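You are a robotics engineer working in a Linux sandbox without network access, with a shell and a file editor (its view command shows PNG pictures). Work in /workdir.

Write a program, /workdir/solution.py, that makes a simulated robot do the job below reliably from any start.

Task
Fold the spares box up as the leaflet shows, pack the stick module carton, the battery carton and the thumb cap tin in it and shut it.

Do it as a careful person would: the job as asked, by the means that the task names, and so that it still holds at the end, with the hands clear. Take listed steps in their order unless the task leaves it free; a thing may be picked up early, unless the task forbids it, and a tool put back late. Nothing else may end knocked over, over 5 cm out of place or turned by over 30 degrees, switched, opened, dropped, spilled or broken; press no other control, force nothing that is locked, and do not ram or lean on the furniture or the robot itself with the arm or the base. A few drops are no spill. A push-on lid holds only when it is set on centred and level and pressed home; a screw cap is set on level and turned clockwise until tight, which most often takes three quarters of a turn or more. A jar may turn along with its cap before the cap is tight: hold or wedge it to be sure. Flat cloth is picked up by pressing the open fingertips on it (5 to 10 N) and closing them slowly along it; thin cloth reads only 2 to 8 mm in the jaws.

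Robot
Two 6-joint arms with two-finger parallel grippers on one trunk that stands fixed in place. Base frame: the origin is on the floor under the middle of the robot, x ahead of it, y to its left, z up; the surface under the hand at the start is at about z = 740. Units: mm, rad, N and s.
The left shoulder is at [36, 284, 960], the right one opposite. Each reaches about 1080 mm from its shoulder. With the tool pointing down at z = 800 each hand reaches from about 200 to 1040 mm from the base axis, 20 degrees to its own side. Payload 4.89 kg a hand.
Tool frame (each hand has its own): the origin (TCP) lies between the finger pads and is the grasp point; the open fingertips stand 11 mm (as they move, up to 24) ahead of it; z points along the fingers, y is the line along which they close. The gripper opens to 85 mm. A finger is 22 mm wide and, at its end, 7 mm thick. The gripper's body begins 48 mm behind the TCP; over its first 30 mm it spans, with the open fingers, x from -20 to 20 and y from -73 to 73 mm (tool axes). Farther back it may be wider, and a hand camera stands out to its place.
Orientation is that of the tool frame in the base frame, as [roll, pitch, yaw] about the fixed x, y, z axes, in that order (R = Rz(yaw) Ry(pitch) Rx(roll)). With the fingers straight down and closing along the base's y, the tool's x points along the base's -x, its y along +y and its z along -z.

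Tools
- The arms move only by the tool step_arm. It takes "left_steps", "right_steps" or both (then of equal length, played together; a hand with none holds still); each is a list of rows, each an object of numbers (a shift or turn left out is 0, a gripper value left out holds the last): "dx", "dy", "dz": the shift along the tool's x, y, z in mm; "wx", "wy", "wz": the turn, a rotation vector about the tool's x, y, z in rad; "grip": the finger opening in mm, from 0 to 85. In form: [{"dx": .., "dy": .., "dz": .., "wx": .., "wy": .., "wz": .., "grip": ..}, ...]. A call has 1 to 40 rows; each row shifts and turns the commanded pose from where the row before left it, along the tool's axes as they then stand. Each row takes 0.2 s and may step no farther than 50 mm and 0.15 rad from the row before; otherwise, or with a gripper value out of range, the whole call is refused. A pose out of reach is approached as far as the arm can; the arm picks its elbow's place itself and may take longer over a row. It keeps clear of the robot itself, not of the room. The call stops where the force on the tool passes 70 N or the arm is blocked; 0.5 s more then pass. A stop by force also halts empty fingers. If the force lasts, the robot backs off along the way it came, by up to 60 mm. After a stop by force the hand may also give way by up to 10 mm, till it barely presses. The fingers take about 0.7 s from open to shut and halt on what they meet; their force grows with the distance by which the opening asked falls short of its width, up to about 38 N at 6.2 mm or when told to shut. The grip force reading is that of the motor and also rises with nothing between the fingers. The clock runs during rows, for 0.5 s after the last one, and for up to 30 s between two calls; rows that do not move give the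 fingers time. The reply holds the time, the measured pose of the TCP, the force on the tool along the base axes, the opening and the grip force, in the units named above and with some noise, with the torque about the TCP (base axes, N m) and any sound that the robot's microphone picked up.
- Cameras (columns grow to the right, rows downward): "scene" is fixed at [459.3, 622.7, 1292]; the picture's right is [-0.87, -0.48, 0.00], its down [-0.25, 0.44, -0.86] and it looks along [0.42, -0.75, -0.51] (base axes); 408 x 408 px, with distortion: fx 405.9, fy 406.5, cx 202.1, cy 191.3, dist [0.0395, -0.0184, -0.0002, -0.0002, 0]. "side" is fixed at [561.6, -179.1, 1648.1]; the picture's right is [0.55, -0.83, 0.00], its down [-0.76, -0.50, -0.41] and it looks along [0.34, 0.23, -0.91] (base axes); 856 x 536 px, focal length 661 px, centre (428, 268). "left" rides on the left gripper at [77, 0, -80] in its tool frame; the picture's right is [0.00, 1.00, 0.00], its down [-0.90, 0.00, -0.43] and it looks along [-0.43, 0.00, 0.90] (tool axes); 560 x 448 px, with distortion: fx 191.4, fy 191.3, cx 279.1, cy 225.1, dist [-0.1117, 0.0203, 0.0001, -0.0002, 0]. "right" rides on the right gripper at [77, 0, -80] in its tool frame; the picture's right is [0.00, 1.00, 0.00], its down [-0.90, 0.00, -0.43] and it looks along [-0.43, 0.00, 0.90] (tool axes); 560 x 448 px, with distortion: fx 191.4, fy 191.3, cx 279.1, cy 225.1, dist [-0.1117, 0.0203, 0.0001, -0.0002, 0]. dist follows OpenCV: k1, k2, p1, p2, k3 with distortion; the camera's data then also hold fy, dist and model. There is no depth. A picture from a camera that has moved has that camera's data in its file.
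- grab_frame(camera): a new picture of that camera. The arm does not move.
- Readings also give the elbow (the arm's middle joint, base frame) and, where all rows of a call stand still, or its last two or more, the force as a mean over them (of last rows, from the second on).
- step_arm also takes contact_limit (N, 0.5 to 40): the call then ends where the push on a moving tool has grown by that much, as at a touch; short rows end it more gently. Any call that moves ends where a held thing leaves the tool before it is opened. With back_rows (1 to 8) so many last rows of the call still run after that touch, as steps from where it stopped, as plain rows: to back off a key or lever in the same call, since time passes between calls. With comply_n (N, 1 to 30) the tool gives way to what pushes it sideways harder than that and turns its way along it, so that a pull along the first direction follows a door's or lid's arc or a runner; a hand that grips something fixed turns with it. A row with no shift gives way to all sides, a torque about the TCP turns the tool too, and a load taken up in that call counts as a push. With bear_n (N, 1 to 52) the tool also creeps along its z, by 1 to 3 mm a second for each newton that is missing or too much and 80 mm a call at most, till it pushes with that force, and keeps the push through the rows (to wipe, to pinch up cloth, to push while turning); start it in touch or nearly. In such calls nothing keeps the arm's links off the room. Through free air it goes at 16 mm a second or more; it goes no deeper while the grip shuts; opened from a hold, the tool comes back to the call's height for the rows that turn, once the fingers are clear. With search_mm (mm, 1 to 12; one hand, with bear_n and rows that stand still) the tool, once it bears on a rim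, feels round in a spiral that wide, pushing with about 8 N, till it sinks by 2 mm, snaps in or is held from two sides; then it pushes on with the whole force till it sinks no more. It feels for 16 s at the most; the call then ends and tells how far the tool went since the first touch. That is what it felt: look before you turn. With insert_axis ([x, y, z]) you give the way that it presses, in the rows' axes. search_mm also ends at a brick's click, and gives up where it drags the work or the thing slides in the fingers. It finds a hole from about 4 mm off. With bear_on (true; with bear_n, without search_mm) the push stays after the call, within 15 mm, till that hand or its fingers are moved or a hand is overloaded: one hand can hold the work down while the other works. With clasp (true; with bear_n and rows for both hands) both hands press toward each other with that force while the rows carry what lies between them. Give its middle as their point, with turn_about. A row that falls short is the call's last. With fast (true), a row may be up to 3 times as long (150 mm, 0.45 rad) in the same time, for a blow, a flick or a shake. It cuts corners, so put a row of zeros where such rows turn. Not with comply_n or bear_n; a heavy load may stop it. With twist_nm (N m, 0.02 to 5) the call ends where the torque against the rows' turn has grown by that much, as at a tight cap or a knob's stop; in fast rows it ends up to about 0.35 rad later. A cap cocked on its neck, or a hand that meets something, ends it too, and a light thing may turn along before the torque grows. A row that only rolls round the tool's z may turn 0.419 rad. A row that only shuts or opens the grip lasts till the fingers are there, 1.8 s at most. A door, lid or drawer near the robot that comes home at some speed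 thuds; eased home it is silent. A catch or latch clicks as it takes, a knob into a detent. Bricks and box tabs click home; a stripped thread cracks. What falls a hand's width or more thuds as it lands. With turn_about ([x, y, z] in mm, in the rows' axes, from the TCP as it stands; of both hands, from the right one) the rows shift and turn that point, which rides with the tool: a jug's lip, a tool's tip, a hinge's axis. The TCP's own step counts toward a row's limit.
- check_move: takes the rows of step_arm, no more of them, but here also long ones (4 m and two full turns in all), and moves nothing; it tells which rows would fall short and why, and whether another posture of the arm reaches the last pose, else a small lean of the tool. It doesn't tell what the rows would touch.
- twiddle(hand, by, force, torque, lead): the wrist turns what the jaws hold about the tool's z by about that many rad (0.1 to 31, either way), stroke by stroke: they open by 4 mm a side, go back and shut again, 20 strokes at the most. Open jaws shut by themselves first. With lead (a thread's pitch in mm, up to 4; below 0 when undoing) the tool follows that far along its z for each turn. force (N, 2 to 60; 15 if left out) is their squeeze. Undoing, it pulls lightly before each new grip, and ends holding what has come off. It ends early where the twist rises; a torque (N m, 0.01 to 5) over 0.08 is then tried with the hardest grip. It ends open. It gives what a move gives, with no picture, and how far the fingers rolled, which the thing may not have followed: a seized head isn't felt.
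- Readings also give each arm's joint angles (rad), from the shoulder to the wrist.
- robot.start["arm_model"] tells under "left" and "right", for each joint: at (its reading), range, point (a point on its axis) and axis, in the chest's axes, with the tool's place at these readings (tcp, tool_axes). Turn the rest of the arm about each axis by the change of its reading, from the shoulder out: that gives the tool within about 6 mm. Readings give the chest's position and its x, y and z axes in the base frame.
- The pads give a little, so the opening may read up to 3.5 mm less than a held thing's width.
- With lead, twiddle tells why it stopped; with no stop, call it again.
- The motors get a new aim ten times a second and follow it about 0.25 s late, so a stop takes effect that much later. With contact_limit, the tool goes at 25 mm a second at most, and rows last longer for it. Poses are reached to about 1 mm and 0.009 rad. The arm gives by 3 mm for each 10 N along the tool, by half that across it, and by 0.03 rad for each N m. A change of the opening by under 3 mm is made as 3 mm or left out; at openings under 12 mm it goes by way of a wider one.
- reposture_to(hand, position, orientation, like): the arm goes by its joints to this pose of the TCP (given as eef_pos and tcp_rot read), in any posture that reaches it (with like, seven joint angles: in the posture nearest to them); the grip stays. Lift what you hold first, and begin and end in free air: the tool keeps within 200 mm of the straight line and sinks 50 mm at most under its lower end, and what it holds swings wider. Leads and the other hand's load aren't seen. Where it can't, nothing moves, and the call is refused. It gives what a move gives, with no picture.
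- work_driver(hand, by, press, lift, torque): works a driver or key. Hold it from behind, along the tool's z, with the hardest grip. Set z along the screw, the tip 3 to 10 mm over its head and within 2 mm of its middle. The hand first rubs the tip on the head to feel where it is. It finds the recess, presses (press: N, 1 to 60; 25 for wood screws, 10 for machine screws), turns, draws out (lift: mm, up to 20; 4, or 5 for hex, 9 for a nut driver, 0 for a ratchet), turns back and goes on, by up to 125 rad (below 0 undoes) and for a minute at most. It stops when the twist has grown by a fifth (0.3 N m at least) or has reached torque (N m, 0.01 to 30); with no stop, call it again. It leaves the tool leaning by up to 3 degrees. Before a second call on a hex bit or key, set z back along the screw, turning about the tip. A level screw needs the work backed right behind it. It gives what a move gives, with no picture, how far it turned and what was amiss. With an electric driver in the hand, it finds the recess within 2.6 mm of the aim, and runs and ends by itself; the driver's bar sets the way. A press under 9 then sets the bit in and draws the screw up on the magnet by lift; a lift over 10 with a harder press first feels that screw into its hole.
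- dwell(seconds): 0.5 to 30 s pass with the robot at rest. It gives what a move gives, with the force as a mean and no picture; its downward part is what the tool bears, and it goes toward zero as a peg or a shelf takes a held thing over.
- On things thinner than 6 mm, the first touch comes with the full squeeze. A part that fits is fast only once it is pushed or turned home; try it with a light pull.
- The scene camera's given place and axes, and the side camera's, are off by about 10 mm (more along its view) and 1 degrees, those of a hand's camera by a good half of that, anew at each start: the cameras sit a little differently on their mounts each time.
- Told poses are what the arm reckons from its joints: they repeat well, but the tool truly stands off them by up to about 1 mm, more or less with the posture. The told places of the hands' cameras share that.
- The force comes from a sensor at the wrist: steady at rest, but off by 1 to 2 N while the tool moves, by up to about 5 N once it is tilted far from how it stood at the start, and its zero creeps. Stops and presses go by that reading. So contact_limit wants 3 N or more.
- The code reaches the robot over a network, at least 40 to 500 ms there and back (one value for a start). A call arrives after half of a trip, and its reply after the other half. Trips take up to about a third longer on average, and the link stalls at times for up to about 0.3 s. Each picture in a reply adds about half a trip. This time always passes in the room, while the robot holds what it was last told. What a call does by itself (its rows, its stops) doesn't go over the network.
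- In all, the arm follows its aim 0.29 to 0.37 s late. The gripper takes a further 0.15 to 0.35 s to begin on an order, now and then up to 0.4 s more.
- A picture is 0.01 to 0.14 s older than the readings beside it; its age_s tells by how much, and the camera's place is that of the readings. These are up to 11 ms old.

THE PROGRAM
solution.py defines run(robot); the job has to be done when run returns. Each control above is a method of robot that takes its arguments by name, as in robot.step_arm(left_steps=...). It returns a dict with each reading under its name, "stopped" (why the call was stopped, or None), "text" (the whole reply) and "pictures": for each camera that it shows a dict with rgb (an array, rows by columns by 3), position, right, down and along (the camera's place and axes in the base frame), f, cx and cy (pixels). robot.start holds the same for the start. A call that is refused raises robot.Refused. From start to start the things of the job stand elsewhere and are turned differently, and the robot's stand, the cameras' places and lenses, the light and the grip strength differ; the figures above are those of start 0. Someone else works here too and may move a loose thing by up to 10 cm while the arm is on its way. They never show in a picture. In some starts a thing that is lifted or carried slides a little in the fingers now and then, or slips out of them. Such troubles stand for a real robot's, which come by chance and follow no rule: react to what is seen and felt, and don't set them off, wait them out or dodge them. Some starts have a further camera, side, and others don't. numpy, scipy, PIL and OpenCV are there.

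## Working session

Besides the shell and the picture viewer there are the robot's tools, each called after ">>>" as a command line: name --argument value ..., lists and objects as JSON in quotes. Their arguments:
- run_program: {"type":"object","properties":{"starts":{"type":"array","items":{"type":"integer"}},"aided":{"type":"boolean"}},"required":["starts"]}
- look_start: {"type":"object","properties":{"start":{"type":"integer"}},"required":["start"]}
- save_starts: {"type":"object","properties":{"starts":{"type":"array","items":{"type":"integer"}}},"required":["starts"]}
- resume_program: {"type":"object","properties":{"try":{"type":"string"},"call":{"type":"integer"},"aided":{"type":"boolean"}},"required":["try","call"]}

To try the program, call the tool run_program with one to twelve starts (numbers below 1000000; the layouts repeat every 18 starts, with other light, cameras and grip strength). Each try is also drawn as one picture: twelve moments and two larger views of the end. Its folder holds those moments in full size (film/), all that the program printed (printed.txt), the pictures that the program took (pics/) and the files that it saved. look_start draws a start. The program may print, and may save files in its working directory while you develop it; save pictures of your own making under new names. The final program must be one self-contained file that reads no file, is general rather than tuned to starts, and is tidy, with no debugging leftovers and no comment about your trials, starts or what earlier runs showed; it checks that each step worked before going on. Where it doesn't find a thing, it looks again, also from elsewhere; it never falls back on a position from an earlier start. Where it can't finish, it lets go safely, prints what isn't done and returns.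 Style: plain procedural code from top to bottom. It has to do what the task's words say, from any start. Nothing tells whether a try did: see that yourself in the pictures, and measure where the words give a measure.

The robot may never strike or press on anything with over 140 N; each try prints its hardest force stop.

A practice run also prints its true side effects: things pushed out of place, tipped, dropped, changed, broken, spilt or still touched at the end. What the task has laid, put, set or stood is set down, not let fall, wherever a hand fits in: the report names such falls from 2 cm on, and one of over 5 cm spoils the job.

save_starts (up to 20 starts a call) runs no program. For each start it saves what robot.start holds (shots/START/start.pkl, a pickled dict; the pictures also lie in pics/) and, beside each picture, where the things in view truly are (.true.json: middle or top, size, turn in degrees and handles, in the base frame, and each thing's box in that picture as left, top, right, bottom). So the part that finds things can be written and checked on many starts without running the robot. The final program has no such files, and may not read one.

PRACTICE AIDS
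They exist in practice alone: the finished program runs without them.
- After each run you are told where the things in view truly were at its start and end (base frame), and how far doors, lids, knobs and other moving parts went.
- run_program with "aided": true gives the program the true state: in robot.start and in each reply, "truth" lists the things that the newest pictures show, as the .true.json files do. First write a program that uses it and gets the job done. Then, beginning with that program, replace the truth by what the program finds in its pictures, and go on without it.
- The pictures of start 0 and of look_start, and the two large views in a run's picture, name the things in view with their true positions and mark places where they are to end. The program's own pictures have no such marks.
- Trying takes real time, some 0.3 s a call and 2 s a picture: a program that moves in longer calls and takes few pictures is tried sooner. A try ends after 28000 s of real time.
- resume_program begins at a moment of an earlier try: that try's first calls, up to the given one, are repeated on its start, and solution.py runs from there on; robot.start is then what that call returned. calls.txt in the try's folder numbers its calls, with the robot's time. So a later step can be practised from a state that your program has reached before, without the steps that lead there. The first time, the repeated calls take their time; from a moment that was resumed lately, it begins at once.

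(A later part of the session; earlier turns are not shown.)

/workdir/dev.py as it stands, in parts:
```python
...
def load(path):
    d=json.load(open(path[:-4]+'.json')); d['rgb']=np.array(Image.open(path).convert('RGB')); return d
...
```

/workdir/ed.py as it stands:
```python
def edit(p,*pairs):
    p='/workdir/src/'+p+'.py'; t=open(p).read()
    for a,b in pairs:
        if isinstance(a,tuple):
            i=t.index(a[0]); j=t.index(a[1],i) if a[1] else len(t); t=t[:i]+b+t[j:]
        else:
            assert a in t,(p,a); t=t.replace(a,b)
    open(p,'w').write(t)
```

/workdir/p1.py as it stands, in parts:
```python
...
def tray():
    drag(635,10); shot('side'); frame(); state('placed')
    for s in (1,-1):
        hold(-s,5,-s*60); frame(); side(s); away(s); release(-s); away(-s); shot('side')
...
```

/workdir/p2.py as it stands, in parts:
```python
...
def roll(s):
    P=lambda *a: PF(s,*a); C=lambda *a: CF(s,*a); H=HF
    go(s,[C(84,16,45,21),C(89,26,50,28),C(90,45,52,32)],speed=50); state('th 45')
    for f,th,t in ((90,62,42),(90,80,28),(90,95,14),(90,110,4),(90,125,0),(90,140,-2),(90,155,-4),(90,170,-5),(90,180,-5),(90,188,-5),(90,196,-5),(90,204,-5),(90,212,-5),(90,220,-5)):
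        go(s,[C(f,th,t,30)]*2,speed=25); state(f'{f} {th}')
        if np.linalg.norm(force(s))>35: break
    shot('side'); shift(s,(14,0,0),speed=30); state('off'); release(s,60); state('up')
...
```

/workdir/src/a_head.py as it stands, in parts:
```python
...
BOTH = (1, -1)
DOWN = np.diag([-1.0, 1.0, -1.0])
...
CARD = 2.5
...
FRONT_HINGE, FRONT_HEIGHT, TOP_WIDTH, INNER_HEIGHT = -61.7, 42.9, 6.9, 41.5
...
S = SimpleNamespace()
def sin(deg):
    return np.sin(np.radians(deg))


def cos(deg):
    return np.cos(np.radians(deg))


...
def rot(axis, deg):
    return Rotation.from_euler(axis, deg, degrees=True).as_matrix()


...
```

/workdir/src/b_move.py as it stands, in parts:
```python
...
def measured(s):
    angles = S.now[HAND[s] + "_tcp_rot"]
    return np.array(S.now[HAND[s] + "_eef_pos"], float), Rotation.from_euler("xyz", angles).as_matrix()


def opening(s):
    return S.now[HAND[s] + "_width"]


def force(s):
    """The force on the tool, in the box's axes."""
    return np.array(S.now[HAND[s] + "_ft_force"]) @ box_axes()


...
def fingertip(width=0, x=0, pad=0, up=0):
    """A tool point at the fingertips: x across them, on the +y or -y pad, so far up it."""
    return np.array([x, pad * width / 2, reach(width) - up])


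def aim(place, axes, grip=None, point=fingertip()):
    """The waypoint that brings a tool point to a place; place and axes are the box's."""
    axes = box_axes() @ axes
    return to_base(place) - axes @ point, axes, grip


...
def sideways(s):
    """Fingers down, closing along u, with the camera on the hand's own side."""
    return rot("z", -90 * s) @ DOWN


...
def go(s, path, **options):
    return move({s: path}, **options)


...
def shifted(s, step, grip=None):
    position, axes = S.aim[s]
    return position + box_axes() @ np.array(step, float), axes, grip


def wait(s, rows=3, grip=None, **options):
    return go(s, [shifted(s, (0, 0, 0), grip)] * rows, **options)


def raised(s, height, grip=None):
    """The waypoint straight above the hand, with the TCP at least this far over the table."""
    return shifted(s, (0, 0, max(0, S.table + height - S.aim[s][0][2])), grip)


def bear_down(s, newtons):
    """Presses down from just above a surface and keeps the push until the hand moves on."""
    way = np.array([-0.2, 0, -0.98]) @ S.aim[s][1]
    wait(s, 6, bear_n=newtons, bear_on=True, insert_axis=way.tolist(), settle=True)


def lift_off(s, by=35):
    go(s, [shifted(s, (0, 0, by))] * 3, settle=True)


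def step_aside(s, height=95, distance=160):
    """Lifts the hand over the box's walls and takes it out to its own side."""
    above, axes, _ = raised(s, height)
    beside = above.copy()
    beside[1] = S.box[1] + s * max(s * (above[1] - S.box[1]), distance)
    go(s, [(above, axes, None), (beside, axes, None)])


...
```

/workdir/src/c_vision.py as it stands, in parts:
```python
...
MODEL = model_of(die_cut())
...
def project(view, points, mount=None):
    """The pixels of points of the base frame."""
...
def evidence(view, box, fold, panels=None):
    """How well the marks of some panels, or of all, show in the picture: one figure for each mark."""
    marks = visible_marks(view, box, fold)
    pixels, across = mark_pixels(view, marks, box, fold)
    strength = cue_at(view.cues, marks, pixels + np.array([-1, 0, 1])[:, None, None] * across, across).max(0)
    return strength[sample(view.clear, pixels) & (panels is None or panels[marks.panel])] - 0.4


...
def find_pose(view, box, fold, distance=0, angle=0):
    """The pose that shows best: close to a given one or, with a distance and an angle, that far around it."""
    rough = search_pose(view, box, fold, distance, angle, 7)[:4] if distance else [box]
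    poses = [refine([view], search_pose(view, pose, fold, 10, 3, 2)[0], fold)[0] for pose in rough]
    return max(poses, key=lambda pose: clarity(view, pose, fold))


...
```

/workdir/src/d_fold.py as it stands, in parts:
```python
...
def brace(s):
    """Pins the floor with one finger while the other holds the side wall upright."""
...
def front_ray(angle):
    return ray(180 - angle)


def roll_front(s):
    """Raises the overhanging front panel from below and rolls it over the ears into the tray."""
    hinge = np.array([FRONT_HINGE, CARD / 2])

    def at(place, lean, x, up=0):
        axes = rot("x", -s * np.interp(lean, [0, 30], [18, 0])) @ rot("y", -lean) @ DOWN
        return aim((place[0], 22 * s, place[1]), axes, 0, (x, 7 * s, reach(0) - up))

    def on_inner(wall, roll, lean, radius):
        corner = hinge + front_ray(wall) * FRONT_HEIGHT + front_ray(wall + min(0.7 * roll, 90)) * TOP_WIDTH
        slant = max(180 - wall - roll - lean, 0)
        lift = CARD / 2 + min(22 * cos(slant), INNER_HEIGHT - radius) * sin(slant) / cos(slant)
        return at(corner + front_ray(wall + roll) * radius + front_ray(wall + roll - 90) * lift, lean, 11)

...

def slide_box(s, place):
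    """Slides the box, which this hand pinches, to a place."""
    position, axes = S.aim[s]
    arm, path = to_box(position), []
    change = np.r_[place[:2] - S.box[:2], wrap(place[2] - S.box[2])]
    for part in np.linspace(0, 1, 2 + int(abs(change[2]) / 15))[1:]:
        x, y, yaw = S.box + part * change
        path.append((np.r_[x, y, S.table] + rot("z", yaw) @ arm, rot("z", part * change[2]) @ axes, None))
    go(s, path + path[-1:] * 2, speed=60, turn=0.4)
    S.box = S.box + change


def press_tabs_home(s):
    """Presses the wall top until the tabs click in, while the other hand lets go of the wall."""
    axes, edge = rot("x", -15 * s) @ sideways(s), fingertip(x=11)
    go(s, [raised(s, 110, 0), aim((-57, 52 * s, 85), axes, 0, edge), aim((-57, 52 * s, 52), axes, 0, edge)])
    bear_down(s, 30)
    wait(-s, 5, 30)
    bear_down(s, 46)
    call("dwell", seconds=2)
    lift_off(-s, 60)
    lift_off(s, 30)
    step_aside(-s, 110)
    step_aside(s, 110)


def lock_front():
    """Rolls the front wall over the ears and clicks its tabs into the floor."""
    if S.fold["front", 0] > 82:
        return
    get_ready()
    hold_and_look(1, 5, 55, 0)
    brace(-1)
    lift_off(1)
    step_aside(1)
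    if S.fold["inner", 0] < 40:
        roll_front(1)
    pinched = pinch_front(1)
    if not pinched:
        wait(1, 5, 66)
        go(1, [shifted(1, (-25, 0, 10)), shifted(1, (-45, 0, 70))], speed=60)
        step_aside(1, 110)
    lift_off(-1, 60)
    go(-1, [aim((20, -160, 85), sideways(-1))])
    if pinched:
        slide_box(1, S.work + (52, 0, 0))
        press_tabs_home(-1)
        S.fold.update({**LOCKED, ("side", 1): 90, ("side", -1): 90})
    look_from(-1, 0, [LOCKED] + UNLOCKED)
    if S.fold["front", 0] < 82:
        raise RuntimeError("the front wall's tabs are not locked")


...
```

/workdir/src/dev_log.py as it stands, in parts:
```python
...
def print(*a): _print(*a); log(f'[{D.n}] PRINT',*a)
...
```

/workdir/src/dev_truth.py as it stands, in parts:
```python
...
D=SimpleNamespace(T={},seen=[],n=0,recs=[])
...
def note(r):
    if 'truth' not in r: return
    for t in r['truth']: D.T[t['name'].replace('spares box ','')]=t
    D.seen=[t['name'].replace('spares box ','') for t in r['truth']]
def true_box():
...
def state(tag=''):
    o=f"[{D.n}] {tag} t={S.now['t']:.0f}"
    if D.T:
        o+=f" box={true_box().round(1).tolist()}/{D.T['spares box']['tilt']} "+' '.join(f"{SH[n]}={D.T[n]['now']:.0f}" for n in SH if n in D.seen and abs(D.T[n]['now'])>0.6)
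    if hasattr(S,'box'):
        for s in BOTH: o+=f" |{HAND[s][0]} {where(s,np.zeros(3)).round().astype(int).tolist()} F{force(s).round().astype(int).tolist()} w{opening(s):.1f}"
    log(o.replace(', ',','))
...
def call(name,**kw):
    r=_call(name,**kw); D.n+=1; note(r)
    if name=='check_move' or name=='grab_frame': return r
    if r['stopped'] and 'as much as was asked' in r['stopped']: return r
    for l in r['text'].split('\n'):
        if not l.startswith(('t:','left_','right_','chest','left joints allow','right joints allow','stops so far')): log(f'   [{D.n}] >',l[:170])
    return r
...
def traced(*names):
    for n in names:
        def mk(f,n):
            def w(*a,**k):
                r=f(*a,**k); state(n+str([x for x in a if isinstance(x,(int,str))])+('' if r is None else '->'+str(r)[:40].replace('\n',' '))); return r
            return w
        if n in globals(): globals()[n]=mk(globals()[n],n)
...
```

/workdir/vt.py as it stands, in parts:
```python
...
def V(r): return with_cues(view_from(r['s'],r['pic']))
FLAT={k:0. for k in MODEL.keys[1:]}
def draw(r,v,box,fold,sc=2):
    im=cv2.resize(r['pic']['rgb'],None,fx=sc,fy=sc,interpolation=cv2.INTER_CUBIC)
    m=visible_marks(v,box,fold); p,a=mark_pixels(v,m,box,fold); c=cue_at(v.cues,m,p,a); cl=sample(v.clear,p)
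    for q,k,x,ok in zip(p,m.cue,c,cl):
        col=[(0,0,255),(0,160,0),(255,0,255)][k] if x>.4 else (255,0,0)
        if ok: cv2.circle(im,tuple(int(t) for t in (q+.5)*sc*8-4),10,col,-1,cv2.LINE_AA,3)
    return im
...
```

```bash
cd /workdir && python3 - <<'E'
exec(open('/workdir/ed.py').read())
edit('d_fold',
(('def roll_front','    def at(place, lean, x'),'''def on_front(wall, radius, gap=0):
    """The place (u, z) on the front wall's outer face at this fold angle."""
    return (FRONT_HINGE, CARD / 2) + front_ray(wall) * radius + front_ray(wall - 90) * (CARD / 2 + gap)


def on_inner(wall, roll, radius, gap=0):
    """The place (u, z) on the inner wall's outer face, with the wall top's and its own fold adding up to roll."""
    corner = on_front(wall, FRONT_HEIGHT, -CARD / 2) + front_ray(wall + min(roll / 2, 64)) * TOP_WIDTH
    return corner + front_ray(wall + roll) * radius + front_ray(wall + roll - 90) * (CARD / 2 + gap)


def roll_front(s):
    """Raises the overhanging front panel from below and rolls it over the ears into the tray."""
'''),
(('    def on_inner(wall, roll, lean, radius)','def slide_box'),'''    def rolling(wall, roll, lean, radius):
        slant = max(180 - wall - roll - lean, 0)
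        gap = min(22 * cos(slant), INNER_HEIGHT - radius) * sin(slant) / cos(slant)
        return at(on_inner(wall, roll, radius, gap), lean, 11)

    go(s, [raised(s, 110, 0), aim((-120, 150 * s, 90), DOWN, 0), at((-172, 70), 35, -11, 14)]
       + [at((-168, 0), 35, -11, 14)] * 3, settle=True)
    go(s, [at(on_front(a, r, -CARD / 2), 35, -11, 14)
           for a, r in ((0, 92), (5, 90), (15, 89), (30, 88), (45, 87), (60, 86))]
       + [at(on_front(78, 78, -CARD / 2), 38, -11), rolling(84, 16, 45, 21), rolling(89, 26, 50, 28),
          rolling(90, 45, 52, 33)], speed=50)
    zero = force(s)
    for stage in (((62, 42, 33), (80, 28, 33)), ((95, 14, 33), (110, 4, 32)), ((125, 0, 31), (140, -2, 30)),
                  ((155, -4, 29), (170, -5, 27)), ((180, -5, 26),), ((188, -5, 25),)):
        go(s, [rolling(90, *pose) for pose in stage for _ in range(2)], speed=25)
        if np.linalg.norm(force(s) - zero) > (25 if stage[0][0] < 180 else 14):
            break
    call("dwell", seconds=5)
    go(s, [shifted(s, (14, 0, 0))], speed=30)
    lift_off(s, 60)


def pinch_front(s):
    """Stands the rolled front wall up between the fingers and closes it, with the tabs over their slots."""
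    def at(place, lean, width, back=0):
        axes = rot("y", -lean) @ sideways(s)
        return aim(np.array([place[0], 45 * s, place[1]]) - back * axes[:, 2], axes, width, fingertip(width, pad=-s))

    start = on_front(42, 32, 3)
    go(s, [raised(s, 110, 37), aim((-130, 90 * s, 110), sideways(s), 37), at(start, 66, 37, 55), at(start, 66, 37, 25)])
    go(s, [at(start, 66, 37)] + [at(on_front(wall, radius), lean, 37) for wall, radius, lean in (
        (52, 34, 56), (70, 34, 38), (88, 32, 20), (90, 26, 10), (90, 18, 3), (90, 10, 0))], speed=30)
    for width, radius in ((31, 9), (25, 9), (19, 11), (13, 13)):
        go(s, [at(on_front(90, radius), 0, width)] * 3, speed=40)
    go(s, [aim((-58.4, 45 * s, 15), sideways(s), 0, fingertip(9))] * 5)
    return 7 < opening(s) < 11.5


'''),
(('def press_tabs_home','def lock_front'),'''def press_tabs_home(s):
    """Presses the wall top until the tabs click in; the other hand draws the wall down with it and lets go."""
    axes, edge = rot("x", -15 * s) @ sideways(s), fingertip(x=11)
    go(s, [raised(s, 110, 0), aim((-57, 52 * s, 85), axes, 0, edge), aim((-57, 52 * s, 52), axes, 0, edge)])
    bear_down(s, 46)
    go(-s, [shifted(-s, (0, 0, -9))] * 4, speed=15)
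    wait(-s, 5, 30)
    call("dwell", seconds=2)
    lift_off(-s, 60)
    lift_off(s, 30)
    step_aside(-s, 110)
    step_aside(s, 110)


'''))
E
cat > src/dev_r.py <<'E'

def restore(robot,path):
    vars(S).update(pickle.load(open(path,'rb'))); S.robot=robot; S.now=robot.start; note(robot.start); D.n=0
CASES={7:('053_start7/S_0255',[631.6,26.6,-0.5]),0:('053_start0/S_0231',None),16:('053_start16/S_0182',[632.8,122.5,-0.7])}
OFF=np.array([0,0,0.]); DZ=0
traced('wait','bear_down')
def run(robot):
    note(robot.start); tb=true_box(); case=16 if tb[1]>100 else 7 if tb[0]<633 else 0
    restore(robot,'/workdir/runs/'+CASES[case][0]+'.pkl'); S.aim={s:measured(s) for s in BOTH}
    S.box=np.array(CASES[case][1] or tb)+OFF; S.table+=DZ; state('begin')
    brace(-1); lift_off(1); step_aside(1)
    D.split=SPLIT[0]; roll_front(1)
    D.split=SPLIT[1]; ok=pinch_front(1); D.split=False
    if not ok: return
    lift_off(-1, 60)
    go(-1, [aim((20, -160, 85), sideways(-1))])
    slide_box(1, S.work + (52, 0, 0)); press_tabs_home(-1)
SPLIT=(0,1)
E
./mkd dev_r; grep "see" runs/053_start0/log.txt | grep -B3 -m1 "\[27" | head
```

```text
[228] see-1 ok=True c=0.35 0.5s box=[636.5,23.0,-0.8] Rbe=87
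[233] see-1 ok=True c=0.36 0.5s box=[635.6,23.4,-0.9] 
[246] see-1 ok=True c=0.33 0.4s box=[635.5,22.9,-0.7] 
[278] see-1 ok=True c=0.39 0.7s box=[635.5,27.8,-1.6] fw=49 wt=37 iw=56
```

>>> resume_program --try "053_start7" --call 270 --aided true

```text
start 7: the program ran to its end; ended at 745 s after 44 calls; force stops 0; side effects: none; picture: runs/055_start7/film.png
truly, at the start (base frame, mm): spares box middle [774.0, -35.0, 741.0], turned -82.0 degrees; stick module carton middle [837.0, 244.0, 750.0], turned -94.0 degrees; spares box inside top [776.0, -34.0, 743.0], turned -82.0 degrees; battery carton middle [959.0, 176.0, 749.0], turned -59.0 degrees; thumb cap tin middle [937.0, -183.0, 750.0], turned -109.0 degrees; spares box right front ear middle [704.0, -153.0, 741.0], turned to -0.0 degrees (shut 90.0, open 0.0); spares box right side middle [789.0, -142.0, 741.0], turned to 0.0 degrees (shut 90.0, open 0.0); spares box right back ear middle [870.0, -131.0, 741.0], turned to 0.0 degrees (shut 90.0, open 0.0); spares box wall top middle [667.0, -49.0, 741.0], turned to -0.0 degrees (shut 90.0, open 0.0); spares box front wall middle [692.0, -46.0, 741.0], turned to -0.0 degrees (shut 90.0, open 0.0); spares box inner wall middle [643.0, -52.0, 741.0], turned to 0.0 degrees (shut 90.0, open 0.0); blue lead middle [808.0, 414.0, 742.0]; polishing cloth middle [883.0, -466.0, 762.0], its own corners [[820.0, -409.0, 746.0], [797.0, -496.0, 743.0], [939.0, -435.0, 745.0], [926.0, -403.0, 748.0]], 26% lying open; spares box left front ear middle [675.0, 61.0, 741.0], turned to -0.0 degrees (shut 90.0, open 0.0); spares box left side middle [760.0, 73.0, 741.0], turned to 0.0 degrees (shut 90.0, open 0.0); spares box back wall middle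 [857.0, -24.0, 741.0], turned to -0.0 degrees (shut 90.0, open 0.0)
truly, at the end (base frame, mm): spares box middle [685.0, 23.0, 742.0], turned -91.0 degrees; stick module carton middle [837.0, 244.0, 750.0], turned -94.0 degrees; spares box inside top [687.0, 23.0, 743.0], turned -91.0 degrees; battery carton middle [747.0, 235.0, 749.0], turned -59.0 degrees; thumb cap tin middle [835.0, -167.0, 750.0], turned -109.0 degrees; spares box left side middle [687.0, 109.0, 763.0], turned to 89.8 degrees (shut 90.0, open 0.0); spares box right side middle [683.0, -63.0, 763.0], turned to 91.6 degrees (shut 90.0, open 0.0); spares box left front ear middle [628.0, 83.0, 763.0], turned to 89.5 degrees (shut 90.0, open 0.0); spares box right front ear middle [626.0, -35.0, 762.0], turned to 89.6 degrees (shut 90.0, open 0.0); spares box wall top middle [626.0, 24.0, 784.0], turned to 93.4 degrees (shut 90.0, open 0.0); spares box right back ear middle [742.0, -40.0, 762.0], turned to 90.2 degrees (shut 90.0, open 0.0); spares box left back ear middle [745.0, 84.0, 763.0], turned to 87.5 degrees (shut 90.0, open 0.0); spares box front wall middle [623.0, 24.0, 763.0], turned to 89.3 degrees (shut 90.0, open 0.0); spares box inner wall middle [630.0, 24.0, 763.0], turned to 85.6 degrees (shut 90.0, open 0.0); spares box back wall middle [768.0, 21.0, 742.0], turned to -0.3 degrees (shut 90.0, open 0.0); spares box right lid wing middle [847.0, -78.0, 742.0], turned to 0.2 degrees (shut 90.0, open 0.0)
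truly, parts that move: spares box right front ear turns from 90 (shut) to 0 (open) degrees: -0 at the start, -25.7 to 154.3 on the way, 89.6 at the end; spares box right side turns from 90 (shut) to 0 (open) degrees: 0 at the start, 0 to 145.3 on the way, 91.6 at the end; spares box right back ear turns from 90 (shut) to 0 (open) degrees: 0 at the start, -25.7 to 154.4 on the way, 90.2 at the end; spares box wall top turns from 90 (shut) to 0 (open) degrees: -0 at the start, -0 to 95.1 on the way, 93.4 at the end; spares box front wall turns from 90 (shut) to 0 (open) degrees: -0 at the start, -1.8 to 90.7 on the way, 89.3 at the end; spares box inner wall turns from 90 (shut) to 0 (open) degrees: 0 at the start, 0 to 110.8 on the way, 85.6 at the end; spares box left front ear turns from 90 (shut) to 0 (open) degrees: -0 at the start, -27.9 to 153.6 on the way, 89.5 at the end; spares box left side turns from 90 (shut) to 0 (open) degrees: 0 at the start, -0.1 to 146.5 on the way, 89.8 at the end
```

```bash
cd /workdir && ./L5 | sed 's/Rs=[0-9]* //; s/Rfe=[0-9]* //'
```

```text
[0] begin [631.6,26.8,-1.0]/0 Ls=80 Lfe=90 fw=-1 |l [4,51,27] F[-1,2,36] |r [55,-75,148] F[0,0,1]
[3] wait[-1,6]->done [631.6,26.4,-1.1]/0 Ls=80 Lfe=90 fw=-1 |l [4,51,27] F[2,1,34] |r [17,-48,12] F[-3,-4,46] w86.5
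[3] bear_down[-1,50] [631.6,26.4,-1.1]/0 Ls=80 Lfe=90 fw=-1 |l [4,51,27] F[2,1,34] |r [17,-48,12] F[-3,-4,46] w86.5
[15] roll_front[1] [631.8,26.4,-0.6]/0 Ls=84 Lfe=88 fw=51 wt=44 iw=55 |l [-28,22,105] F[0,1,-1] |r [17,-48,12] F[-6,-5,53] w86.8
[16] . [631.8,26.4,-0.6]/0 Ls=84 Lfe=88 fw=51 wt=44 iw=55 |l [-28,22,110] F[-1,1,-2] w36.8 |r [17,-48,12] F[-5,-5,52] w86.5
[17] . [632.0,26.4,-0.6]/0 Ls=84 Lfe=88 fw=51 wt=44 iw=55 |l [-130,91,133] F[0,1,0] w36.8 |r [17,-47,12] F[-5,-5,52] w86.5
[18] . [632.0,26.6,-0.6]/0 Ls=84 Lfe=88 fw=51 wt=43 iw=55 |l [-152,45,68] F[3,-2,1] w36.8 |r [17,-47,12] F[-5,-5,53] w86.5
[19] . [632.0,26.6,-0.6]/0 Ls=84 Lfe=88 fw=51 wt=43 iw=55 |l [-124,45,55] F[3,-3,1] w36.8 |r [17,-47,12] F[-5,-5,53] w86.5
[20] . [632.2,26.6,-0.6]/0 Ls=84 Lfe=88 fw=51 wt=43 iw=55 |l [-101,45,45] F[3,-3,1] w36.8 |r [17,-47,12] F[-5,-5,52] w86.5
[21] . [632.4,26.8,-1.0]/0 Ls=84 Lfe=88 fw=51 wt=43 iw=55 |l [-92,45,55] F[2,-2,0] w37.2 |r [17,-47,12] F[-5,-5,52] w86.5
[22] . [632.4,26.8,-1.0]/0 Ls=84 Lfe=88 fw=68 wt=44 iw=55 |l [-74,45,62] F[1,-1,-1] w37.2 |r [17,-47,12] F[-4,-5,52] w86.5
[23] . [632.4,26.8,-1.0]/0 Ls=84 Lfe=89 fw=85 wt=45 iw=56 |l [-55,46,61] F[-1,0,-1] w37.2 |r [17,-47,12] F[-4,-5,52] w86.5
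[24] . [632.4,26.8,-1.0]/0 Ls=84 Lfe=90 fw=87 wt=54 iw=65 |l [-49,45,53] F[0,0,1] w37.6 |r [17,-47,12] F[-4,-5,52] w86.5
[25] . [632.4,26.8,-1.0]/0 Ls=85 Lfe=89 fw=87 wt=58 iw=75 |l [-46,45,43] F[-1,0,1] w37.2 |r [17,-47,12] F[-4,-4,52] w86.5
[26] . [632.4,26.8,-1.0]/0 Ls=87 Lfe=93 fw=91 wt=65 iw=79 |l [-44,45,35] F[0,0,2] w37.6 |r [17,-47,12] F[-4,-4,52] w86.5
[27] . [632.4,26.8,-1.0]/0 Ls=87 Lfe=92 fw=90 wt=66 iw=82 |l [-48,45,34] F[-1,1,2] w30.8 |r [17,-47,12] F[-4,-4,51] w86.5
[28] . [632.4,26.6,-1.1]/0 Ls=87 Lfe=89 fw=88 wt=68 iw=88 |l [-50,45,34] F[2,1,-1] w25.6 |r [17,-47,12] F[-4,-4,52] w86.5
[29] . [632.4,26.6,-1.1]/0 Ls=88 Lfe=89 fw=88 wt=69 iw=93 |l [-53,45,36] F[2,1,-1] w20.0 |r [17,-47,12] F[-4,-4,52] w86.5
[30] . [632.4,26.6,-1.1]/0 Ls=88 Lfe=90 fw=89 wt=71 iw=103 |l [-55,45,37] F[2,0,0] w12.7 |r [17,-47,12] F[-4,-5,52] w86.5
[31] . [632.4,26.8,-1.0]/0 Ls=88 Lfe=90 fw=90 wt=70 iw=110 |l [-57,45,37] F[3,1,-1] w9.6 |r [17,-47,12] F[-5,-5,52] w86.5
[31] pinch_front[1]->True [632.4,26.8,-1.0]/0 Ls=88 Lfe=90 fw=90 wt=70 iw=110 |l [-57,45,37] F[3,1,-1] w9.6 |r [17,-47,12] F[-5,-5,52] w86.5
   [32] > stopped in row 3 (right hand): the held thing left the tool; the commanded pose is now the measured one
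[37] wait[-1,6]->done [687.4,23.8,-0.2]/1 Ls=88 Lfe=90 fw=90 wt=71 iw=109 |l [-59,45,37] F[-1,2,-10] w9.2 |r [-57,-47,72] F[3,-2,44]
[37] bear_down[-1,46] [687.4,23.8,-0.2]/1 Ls=88 Lfe=90 fw=90 wt=71 iw=109 |l [-59,45,37] F[-1,2,-10] w9.2 |r [-57,-47,72] F[3,-2,44]
   [38] > heard: click, click
[39] wait[1,5,30]->done [687.8,23.4,-0.6]/2 Ls=90 Lfe=90 fw=89 wt=95 iw=86 |l [-58,45,35] F[0,1,-1] w30.4 |r [-58,-47,69] F[2,-2,45]
[44] press_tabs_home[-1] [685.2,22.8,-1.0]/0 Ls=90 Lfe=90 fw=89 wt=93 iw=86 |l [-58,160,110] F[0,1,-1] w30.4 |r [-63,-160,109] F[0,0,2]
```

```bash
cd /workdir; sed -i 's/^SPLIT=.*/SPLIT=(0,0)/; s/^OFF=.*/OFF=np.array([2.5,2,1.]); DZ=-2.5/; s/^traced(.wait.*//' src/dev_r.py; ./mkd dev_r
cat > t.py <<'E'
exec(open('vt.py').read())
ims=[]
for run,n,key in (('053_start7',178,('back ear',-1)),('053_start16',248,('back ear',1))):
    r=pickle.load(open(f'runs/{run}/look_{n:04d}.pkl','rb')); S.mount=r['mount']; S.table=r['table']; v=V(r); f={**FLAT,**r['allfold']}
    b=find_pose(v,r['box'],f); mv=np.array([k==key for k in MODEL.keys])
    print([(a,round(float(evidence(v,b,{**f,key:a},mv).sum()),1)) for a in range(-30,112,6)])
    for a in (-8,88):
        g={**f,key:a}; print(a,evidence(v,b,g,mv).round(2).tolist())
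        im=draw(r,v,b,g,sc=4); p=project(v,np.r_[b[:2],740]+rot('z',b[2])@[75,key[1]*75,30])*4
        ims.append(cv2.getRectSubPix(im,(400,400),tuple(map(float,p))))
Image.fromarray(np.hstack(ims)).save('v/a.png')
E
python3 t.py
```

```text
[(-30, -3.2), (-24, -0.9), (-18, -0.7), (-12, 1.2), (-6, 2.0), (0, 0.4), (6, -0.2), (12, -0.0), (18, -0.3), (24, -0.4), (30, -2.5), (36, -2.7), (42, -2.7), (48, -2.8), (54, -2.8), (60, -2.8), (66, -2.4), (72, -1.7), (78, -0.8), (84, 0.5), (90, 0.8), (96, -0.6), (102, -1.7), (108, -2.5)]
-8 [0.52, 0.55, 0.55, 0.49, -0.39, -0.39, -0.19, -0.01, 0.08, 0.44, 0.32, 0.05]
88 [-0.02, 0.17, 0.15, -0.01, -0.27, -0.11, -0.11, 0.04, -0.21, 0.42, 0.44, 0.4]
[(-30, -3.2), (-24, -0.6), (-18, -0.6), (-12, 0.8), (-6, 1.9), (0, 1.5), (6, 0.7), (12, 0.3), (18, 0.7), (24, 0.0), (30, -3.3), (36, -3.4), (42, -3.3), (48, -3.3), (54, -3.3), (60, -3.1), (66, -2.6), (72, -1.8), (78, -0.9), (84, -0.2), (90, 0.6), (96, -0.6), (102, -2.5), (108, -2.8)]
-8 [0.54, 0.55, 0.55, 0.51, -0.36, -0.29, -0.2, -0.28, -0.09, 0.34, 0.31, 0.16]
88 [-0.04, -0.02, -0.04, -0.11, -0.07, -0.03, -0.08, -0.27, -0.33, 0.41, 0.43, 0.37]
```

>>> resume_program --try "053_start7" --call 270 --aided true

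```text
start 7: the program ran to its end; ended at 739 s after 39 calls; force stops 0; side effects: none; picture: runs/056_start7/film.png
truly, at the start (base frame, mm): spares box middle [774.0, -35.0, 741.0], turned -82.0 degrees; stick module carton middle [837.0, 244.0, 750.0], turned -94.0 degrees; spares box inside top [776.0, -34.0, 743.0], turned -82.0 degrees; battery carton middle [959.0, 176.0, 749.0], turned -59.0 degrees; thumb cap tin middle [937.0, -183.0, 750.0], turned -109.0 degrees; spares box right front ear middle [704.0, -153.0, 741.0], turned to -0.0 degrees (shut 90.0, open 0.0); spares box right side middle [789.0, -142.0, 741.0], turned to 0.0 degrees (shut 90.0, open 0.0); spares box right back ear middle [870.0, -131.0, 741.0], turned to 0.0 degrees (shut 90.0, open 0.0); spares box wall top middle [667.0, -49.0, 741.0], turned to -0.0 degrees (shut 90.0, open 0.0); spares box front wall middle [692.0, -46.0, 741.0], turned to -0.0 degrees (shut 90.0, open 0.0); spares box inner wall middle [643.0, -52.0, 741.0], turned to 0.0 degrees (shut 90.0, open 0.0); blue lead middle [808.0, 414.0, 742.0]; polishing cloth middle [883.0, -466.0, 762.0], its own corners [[820.0, -409.0, 746.0], [797.0, -496.0, 743.0], [939.0, -435.0, 745.0], [926.0, -403.0, 748.0]], 26% lying open; spares box left front ear middle [675.0, 61.0, 741.0], turned to -0.0 degrees (shut 90.0, open 0.0); spares box left side middle [760.0, 73.0, 741.0], turned to 0.0 degrees (shut 90.0, open 0.0); spares box back wall middle [857.0, -24.0, 741.0], turned to -0.0 degrees (shut 90.0, open 0.0)
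truly, at the end (base frame, mm): spares box middle [685.0, 24.0, 742.0], turned -90.0 degrees; stick module carton middle [837.0, 244.0, 750.0], turned -94.0 degrees; spares box inside top [687.0, 24.0, 743.0], turned -90.0 degrees; battery carton middle [747.0, 235.0, 749.0], turned -59.0 degrees; thumb cap tin middle [835.0, -167.0, 750.0], turned -109.0 degrees; spares box left side middle [685.0, 110.0, 763.0], turned to 89.8 degrees (shut 90.0, open 0.0); spares box right side middle [685.0, -62.0, 763.0], turned to 91.7 degrees (shut 90.0, open 0.0); spares box left front ear middle [627.0, 83.0, 763.0], turned to 89.5 degrees (shut 90.0, open 0.0); spares box right front ear middle [627.0, -35.0, 762.0], turned to 89.6 degrees (shut 90.0, open 0.0); spares box wall top middle [626.0, 23.0, 784.0], turned to 93.4 degrees (shut 90.0, open 0.0); spares box left back ear middle [744.0, 86.0, 763.0], turned to 87.5 degrees (shut 90.0, open 0.0); spares box right back ear middle [743.0, -38.0, 762.0], turned to 90.2 degrees (shut 90.0, open 0.0); spares box front wall middle [623.0, 23.0, 763.0], turned to 89.3 degrees (shut 90.0, open 0.0); spares box inner wall middle [630.0, 23.0, 763.0], turned to 85.6 degrees (shut 90.0, open 0.0); spares box back wall middle [768.0, 24.0, 742.0], turned to -0.2 degrees (shut 90.0, open 0.0); spares box left lid wing middle [849.0, 121.0, 742.0], turned to 0.3 degrees (shut 90.0, open 0.0)
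truly, parts that move: spares box right front ear turns from 90 (shut) to 0 (open) degrees: -0 at the start, -0 to 90.1 on the way, 89.6 at the end; spares box right side turns from 90 (shut) to 0 (open) degrees: 0 at the start, 0 to 92.1 on the way, 91.7 at the end; spares box right back ear turns from 90 (shut) to 0 (open) degrees: 0 at the start, 0 to 90.3 on the way, 90.2 at the end; spares box wall top turns from 90 (shut) to 0 (open) degrees: -0 at the start, -0 to 95 on the way, 93.4 at the end; spares box front wall turns from 90 (shut) to 0 (open) degrees: -0 at the start, -1.4 to 90.7 on the way, 89.3 at the end; spares box inner wall turns from 90 (shut) to 0 (open) degrees: 0 at the start, 0 to 112.5 on the way, 85.6 at the end; spares box left front ear turns from 90 (shut) to 0 (open) degrees: -0 at the start, -0 to 99 on the way, 89.5 at the end; spares box left side turns from 90 (shut) to 0 (open) degrees: 0 at the start, 0 to 89.8 on the way, 89.8 at the end
```

```bash
cd /workdir && ./L5 | sed 's/Rs=[0-9]* //; s/Rfe=[0-9]* //'; sed -i 's/^OFF=.*/OFF=np.array([-2.5,-2,-1.]); DZ=0.5/' src/dev_r.py; ./mkd dev_r
```

```text
[0] begin [631.6,26.8,-1.0]/0 Ls=80 Lfe=90 fw=-1 |l [2,49,29] F[0,2,36] |r [51,-78,150] F[0,0,1]
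[16] roll_front[1] [631.6,27.4,-0.5]/0 Ls=84 Lfe=88 fw=51 wt=43 iw=59 |l [-30,21,105] F[0,1,-2] |r [18,-49,15] F[-4,-8,52] w86.8
   [19] > stopped in row 3 (left hand): the held thing left the tool; the commanded pose is now the measured one
   [22] > stopped in row 3 (left hand): the held thing left the tool; the commanded pose is now the measured one
   [24] > stopped in row 3 (left hand): the held thing left the tool; the commanded pose is now the measured one
[26] pinch_front[1]->True [632.6,27.2,-1.0]/0 Ls=88 Lfe=90 fw=90 wt=68 iw=112 |l [-59,45,37] F[3,-1,-1] w9.6 |r [18,-49,15] F[-2,-6,51] w86.8
   [27] > stopped in row 3 (right hand): the held thing left the tool; the commanded pose is now the measured one
   [33] > heard: click, click
[39] press_tabs_home[-1] [685.0,23.6,0.2]/0 Ls=90 Lfe=90 fw=89 wt=93 iw=86 |l [-60,160,110] F[0,1,-1] w30.4 |r [-62,-160,110] F[0,0,2]
```

>>> resume_program --try "053_start7" --call 270 --aided true

```text
start 7: the program ran to its end; ended at 732 s after 35 calls; force stops 0; side effects: none; picture: runs/057_start7/film.png
truly, at the start (base frame, mm): spares box middle [774.0, -35.0, 741.0], turned -82.0 degrees; stick module carton middle [837.0, 244.0, 750.0], turned -94.0 degrees; spares box inside top [776.0, -34.0, 743.0], turned -82.0 degrees; battery carton middle [959.0, 176.0, 749.0], turned -59.0 degrees; thumb cap tin middle [937.0, -183.0, 750.0], turned -109.0 degrees; spares box right front ear middle [704.0, -153.0, 741.0], turned to -0.0 degrees (shut 90.0, open 0.0); spares box right side middle [789.0, -142.0, 741.0], turned to 0.0 degrees (shut 90.0, open 0.0); spares box right back ear middle [870.0, -131.0, 741.0], turned to 0.0 degrees (shut 90.0, open 0.0); spares box wall top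 middle [667.0, -49.0, 741.0], turned to -0.0 degrees (shut 90.0, open 0.0); spares box front wall middle [692.0, -46.0, 741.0], turned to -0.0 degrees (shut 90.0, open 0.0); spares box inner wall middle [643.0, -52.0, 741.0], turned to 0.0 degrees (shut 90.0, open 0.0); blue lead middle [808.0, 414.0, 742.0]; polishing cloth middle [883.0, -466.0, 762.0], its own corners [[820.0, -409.0, 746.0], [797.0, -496.0, 743.0], [939.0, -435.0, 745.0], [926.0, -403.0, 748.0]], 26% lying open; spares box left front ear middle [675.0, 61.0, 741.0], turned to -0.0 degrees (shut 90.0, open 0.0); spares box left side middle [760.0, 73.0, 741.0], turned to 0.0 degrees (shut 90.0, open 0.0); spares box back wall middle [857.0, -24.0, 741.0], turned to -0.0 degrees (shut 90.0, open 0.0)
truly, at the end (base frame, mm): spares box middle [687.0, 24.0, 742.0], turned -90.0 degrees; stick module carton middle [837.0, 244.0, 750.0], turned -94.0 degrees; spares box inside top [689.0, 24.0, 743.0], turned -90.0 degrees; battery carton middle [747.0, 235.0, 749.0], turned -59.0 degrees; thumb cap tin middle [835.0, -167.0, 750.0], turned -109.0 degrees; spares box left side middle [687.0, 110.0, 763.0], turned to 89.4 degrees (shut 90.0, open 0.0); spares box right side middle [688.0, -62.0, 763.0], turned to 91.5 degrees (shut 90.0, open 0.0); spares box left front ear middle [629.0, 83.0, 763.0], turned to 89.5 degrees (shut 90.0, open 0.0); spares box right front ear middle [629.0, -35.0, 762.0], turned to 89.6 degrees (shut 90.0, open 0.0); spares box wall top middle [629.0, 23.0, 784.0], turned to 91.7 degrees (shut 90.0, open 0.0); spares box left back ear middle [746.0, 86.0, 763.0], turned to 87.5 degrees (shut 90.0, open 0.0); spares box right back ear middle [746.0, -38.0, 762.0],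 turned to 90.2 degrees (shut 90.0, open 0.0); spares box inner wall middle [633.0, 23.0, 763.0], turned to 87.4 degrees (shut 90.0, open 0.0); spares box front wall middle [625.0, 23.0, 763.0], turned to 89.3 degrees (shut 90.0, open 0.0); spares box back wall middle [771.0, 24.0, 742.0], turned to -0.2 degrees (shut 90.0, open 0.0); spares box left lid wing middle [851.0, 122.0, 742.0], turned to 0.1 degrees (shut 90.0, open 0.0)
truly, parts that move: spares box right front ear turns from 90 (shut) to 0 (open) degrees: -0 at the start, -0 to 104.9 on the way, 89.6 at the end; spares box right side turns from 90 (shut) to 0 (open) degrees: 0 at the start, 0 to 92.1 on the way, 91.5 at the end; spares box right back ear turns from 90 (shut) to 0 (open) degrees: 0 at the start, 0 to 90.3 on the way, 90.2 at the end; spares box wall top turns from 90 (shut) to 0 (open) degrees: -0 at the start, -0 to 97.7 on the way, 91.7 at the end; spares box front wall turns from 90 (shut) to 0 (open) degrees: -0 at the start, -1.4 to 91.3 on the way, 89.3 at the end; spares box inner wall turns from 90 (shut) to 0 (open) degrees: 0 at the start, 0 to 110.3 on the way, 87.4 at the end; spares box left front ear turns from 90 (shut) to 0 (open) degrees: -0 at the start, -0 to 99.3 on the way, 89.5 at the end; spares box left side turns from 90 (shut) to 0 (open) degrees: 0 at the start, 0 to 90.3 on the way, 89.4 at the end
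```

```bash
cd /workdir && ./L5 | sed 's/Rs=[0-9]* //; s/Rfe=[0-9]* //'
```

```text
[0] begin [631.6,26.8,-1.0]/0 Ls=80 Lfe=90 fw=-1 |l [5,53,26] F[-1,2,36] |r [59,-72,147] F[0,0,1]
[15] roll_front[1] [630.2,25.4,0.2]/0 Ls=84 Lfe=88 fw=51 wt=56 iw=34 |l [-29,23,105] F[-1,0,-1] |r [15,-48,11] F[-8,-4,51] w87.2
[22] pinch_front[1]->True [631.4,25.6,-0.4]/0 Ls=88 Lfe=90 fw=90 wt=70 iw=110 |l [-57,45,38] F[4,1,-3] w9.6 |r [15,-48,11] F[-7,-4,51] w87.2
   [23] > stopped in row 3 (right hand): the held thing left the tool; the commanded pose is now the measured one
   [29] > heard: click, click
[35] press_tabs_home[-1] [687.4,23.6,0.4]/0 Ls=89 Lfe=90 fw=89 wt=92 iw=87 |l [-58,160,110] F[0,1,-1] w30.4 |r [-62,-161,110] F[0,0,2]
```

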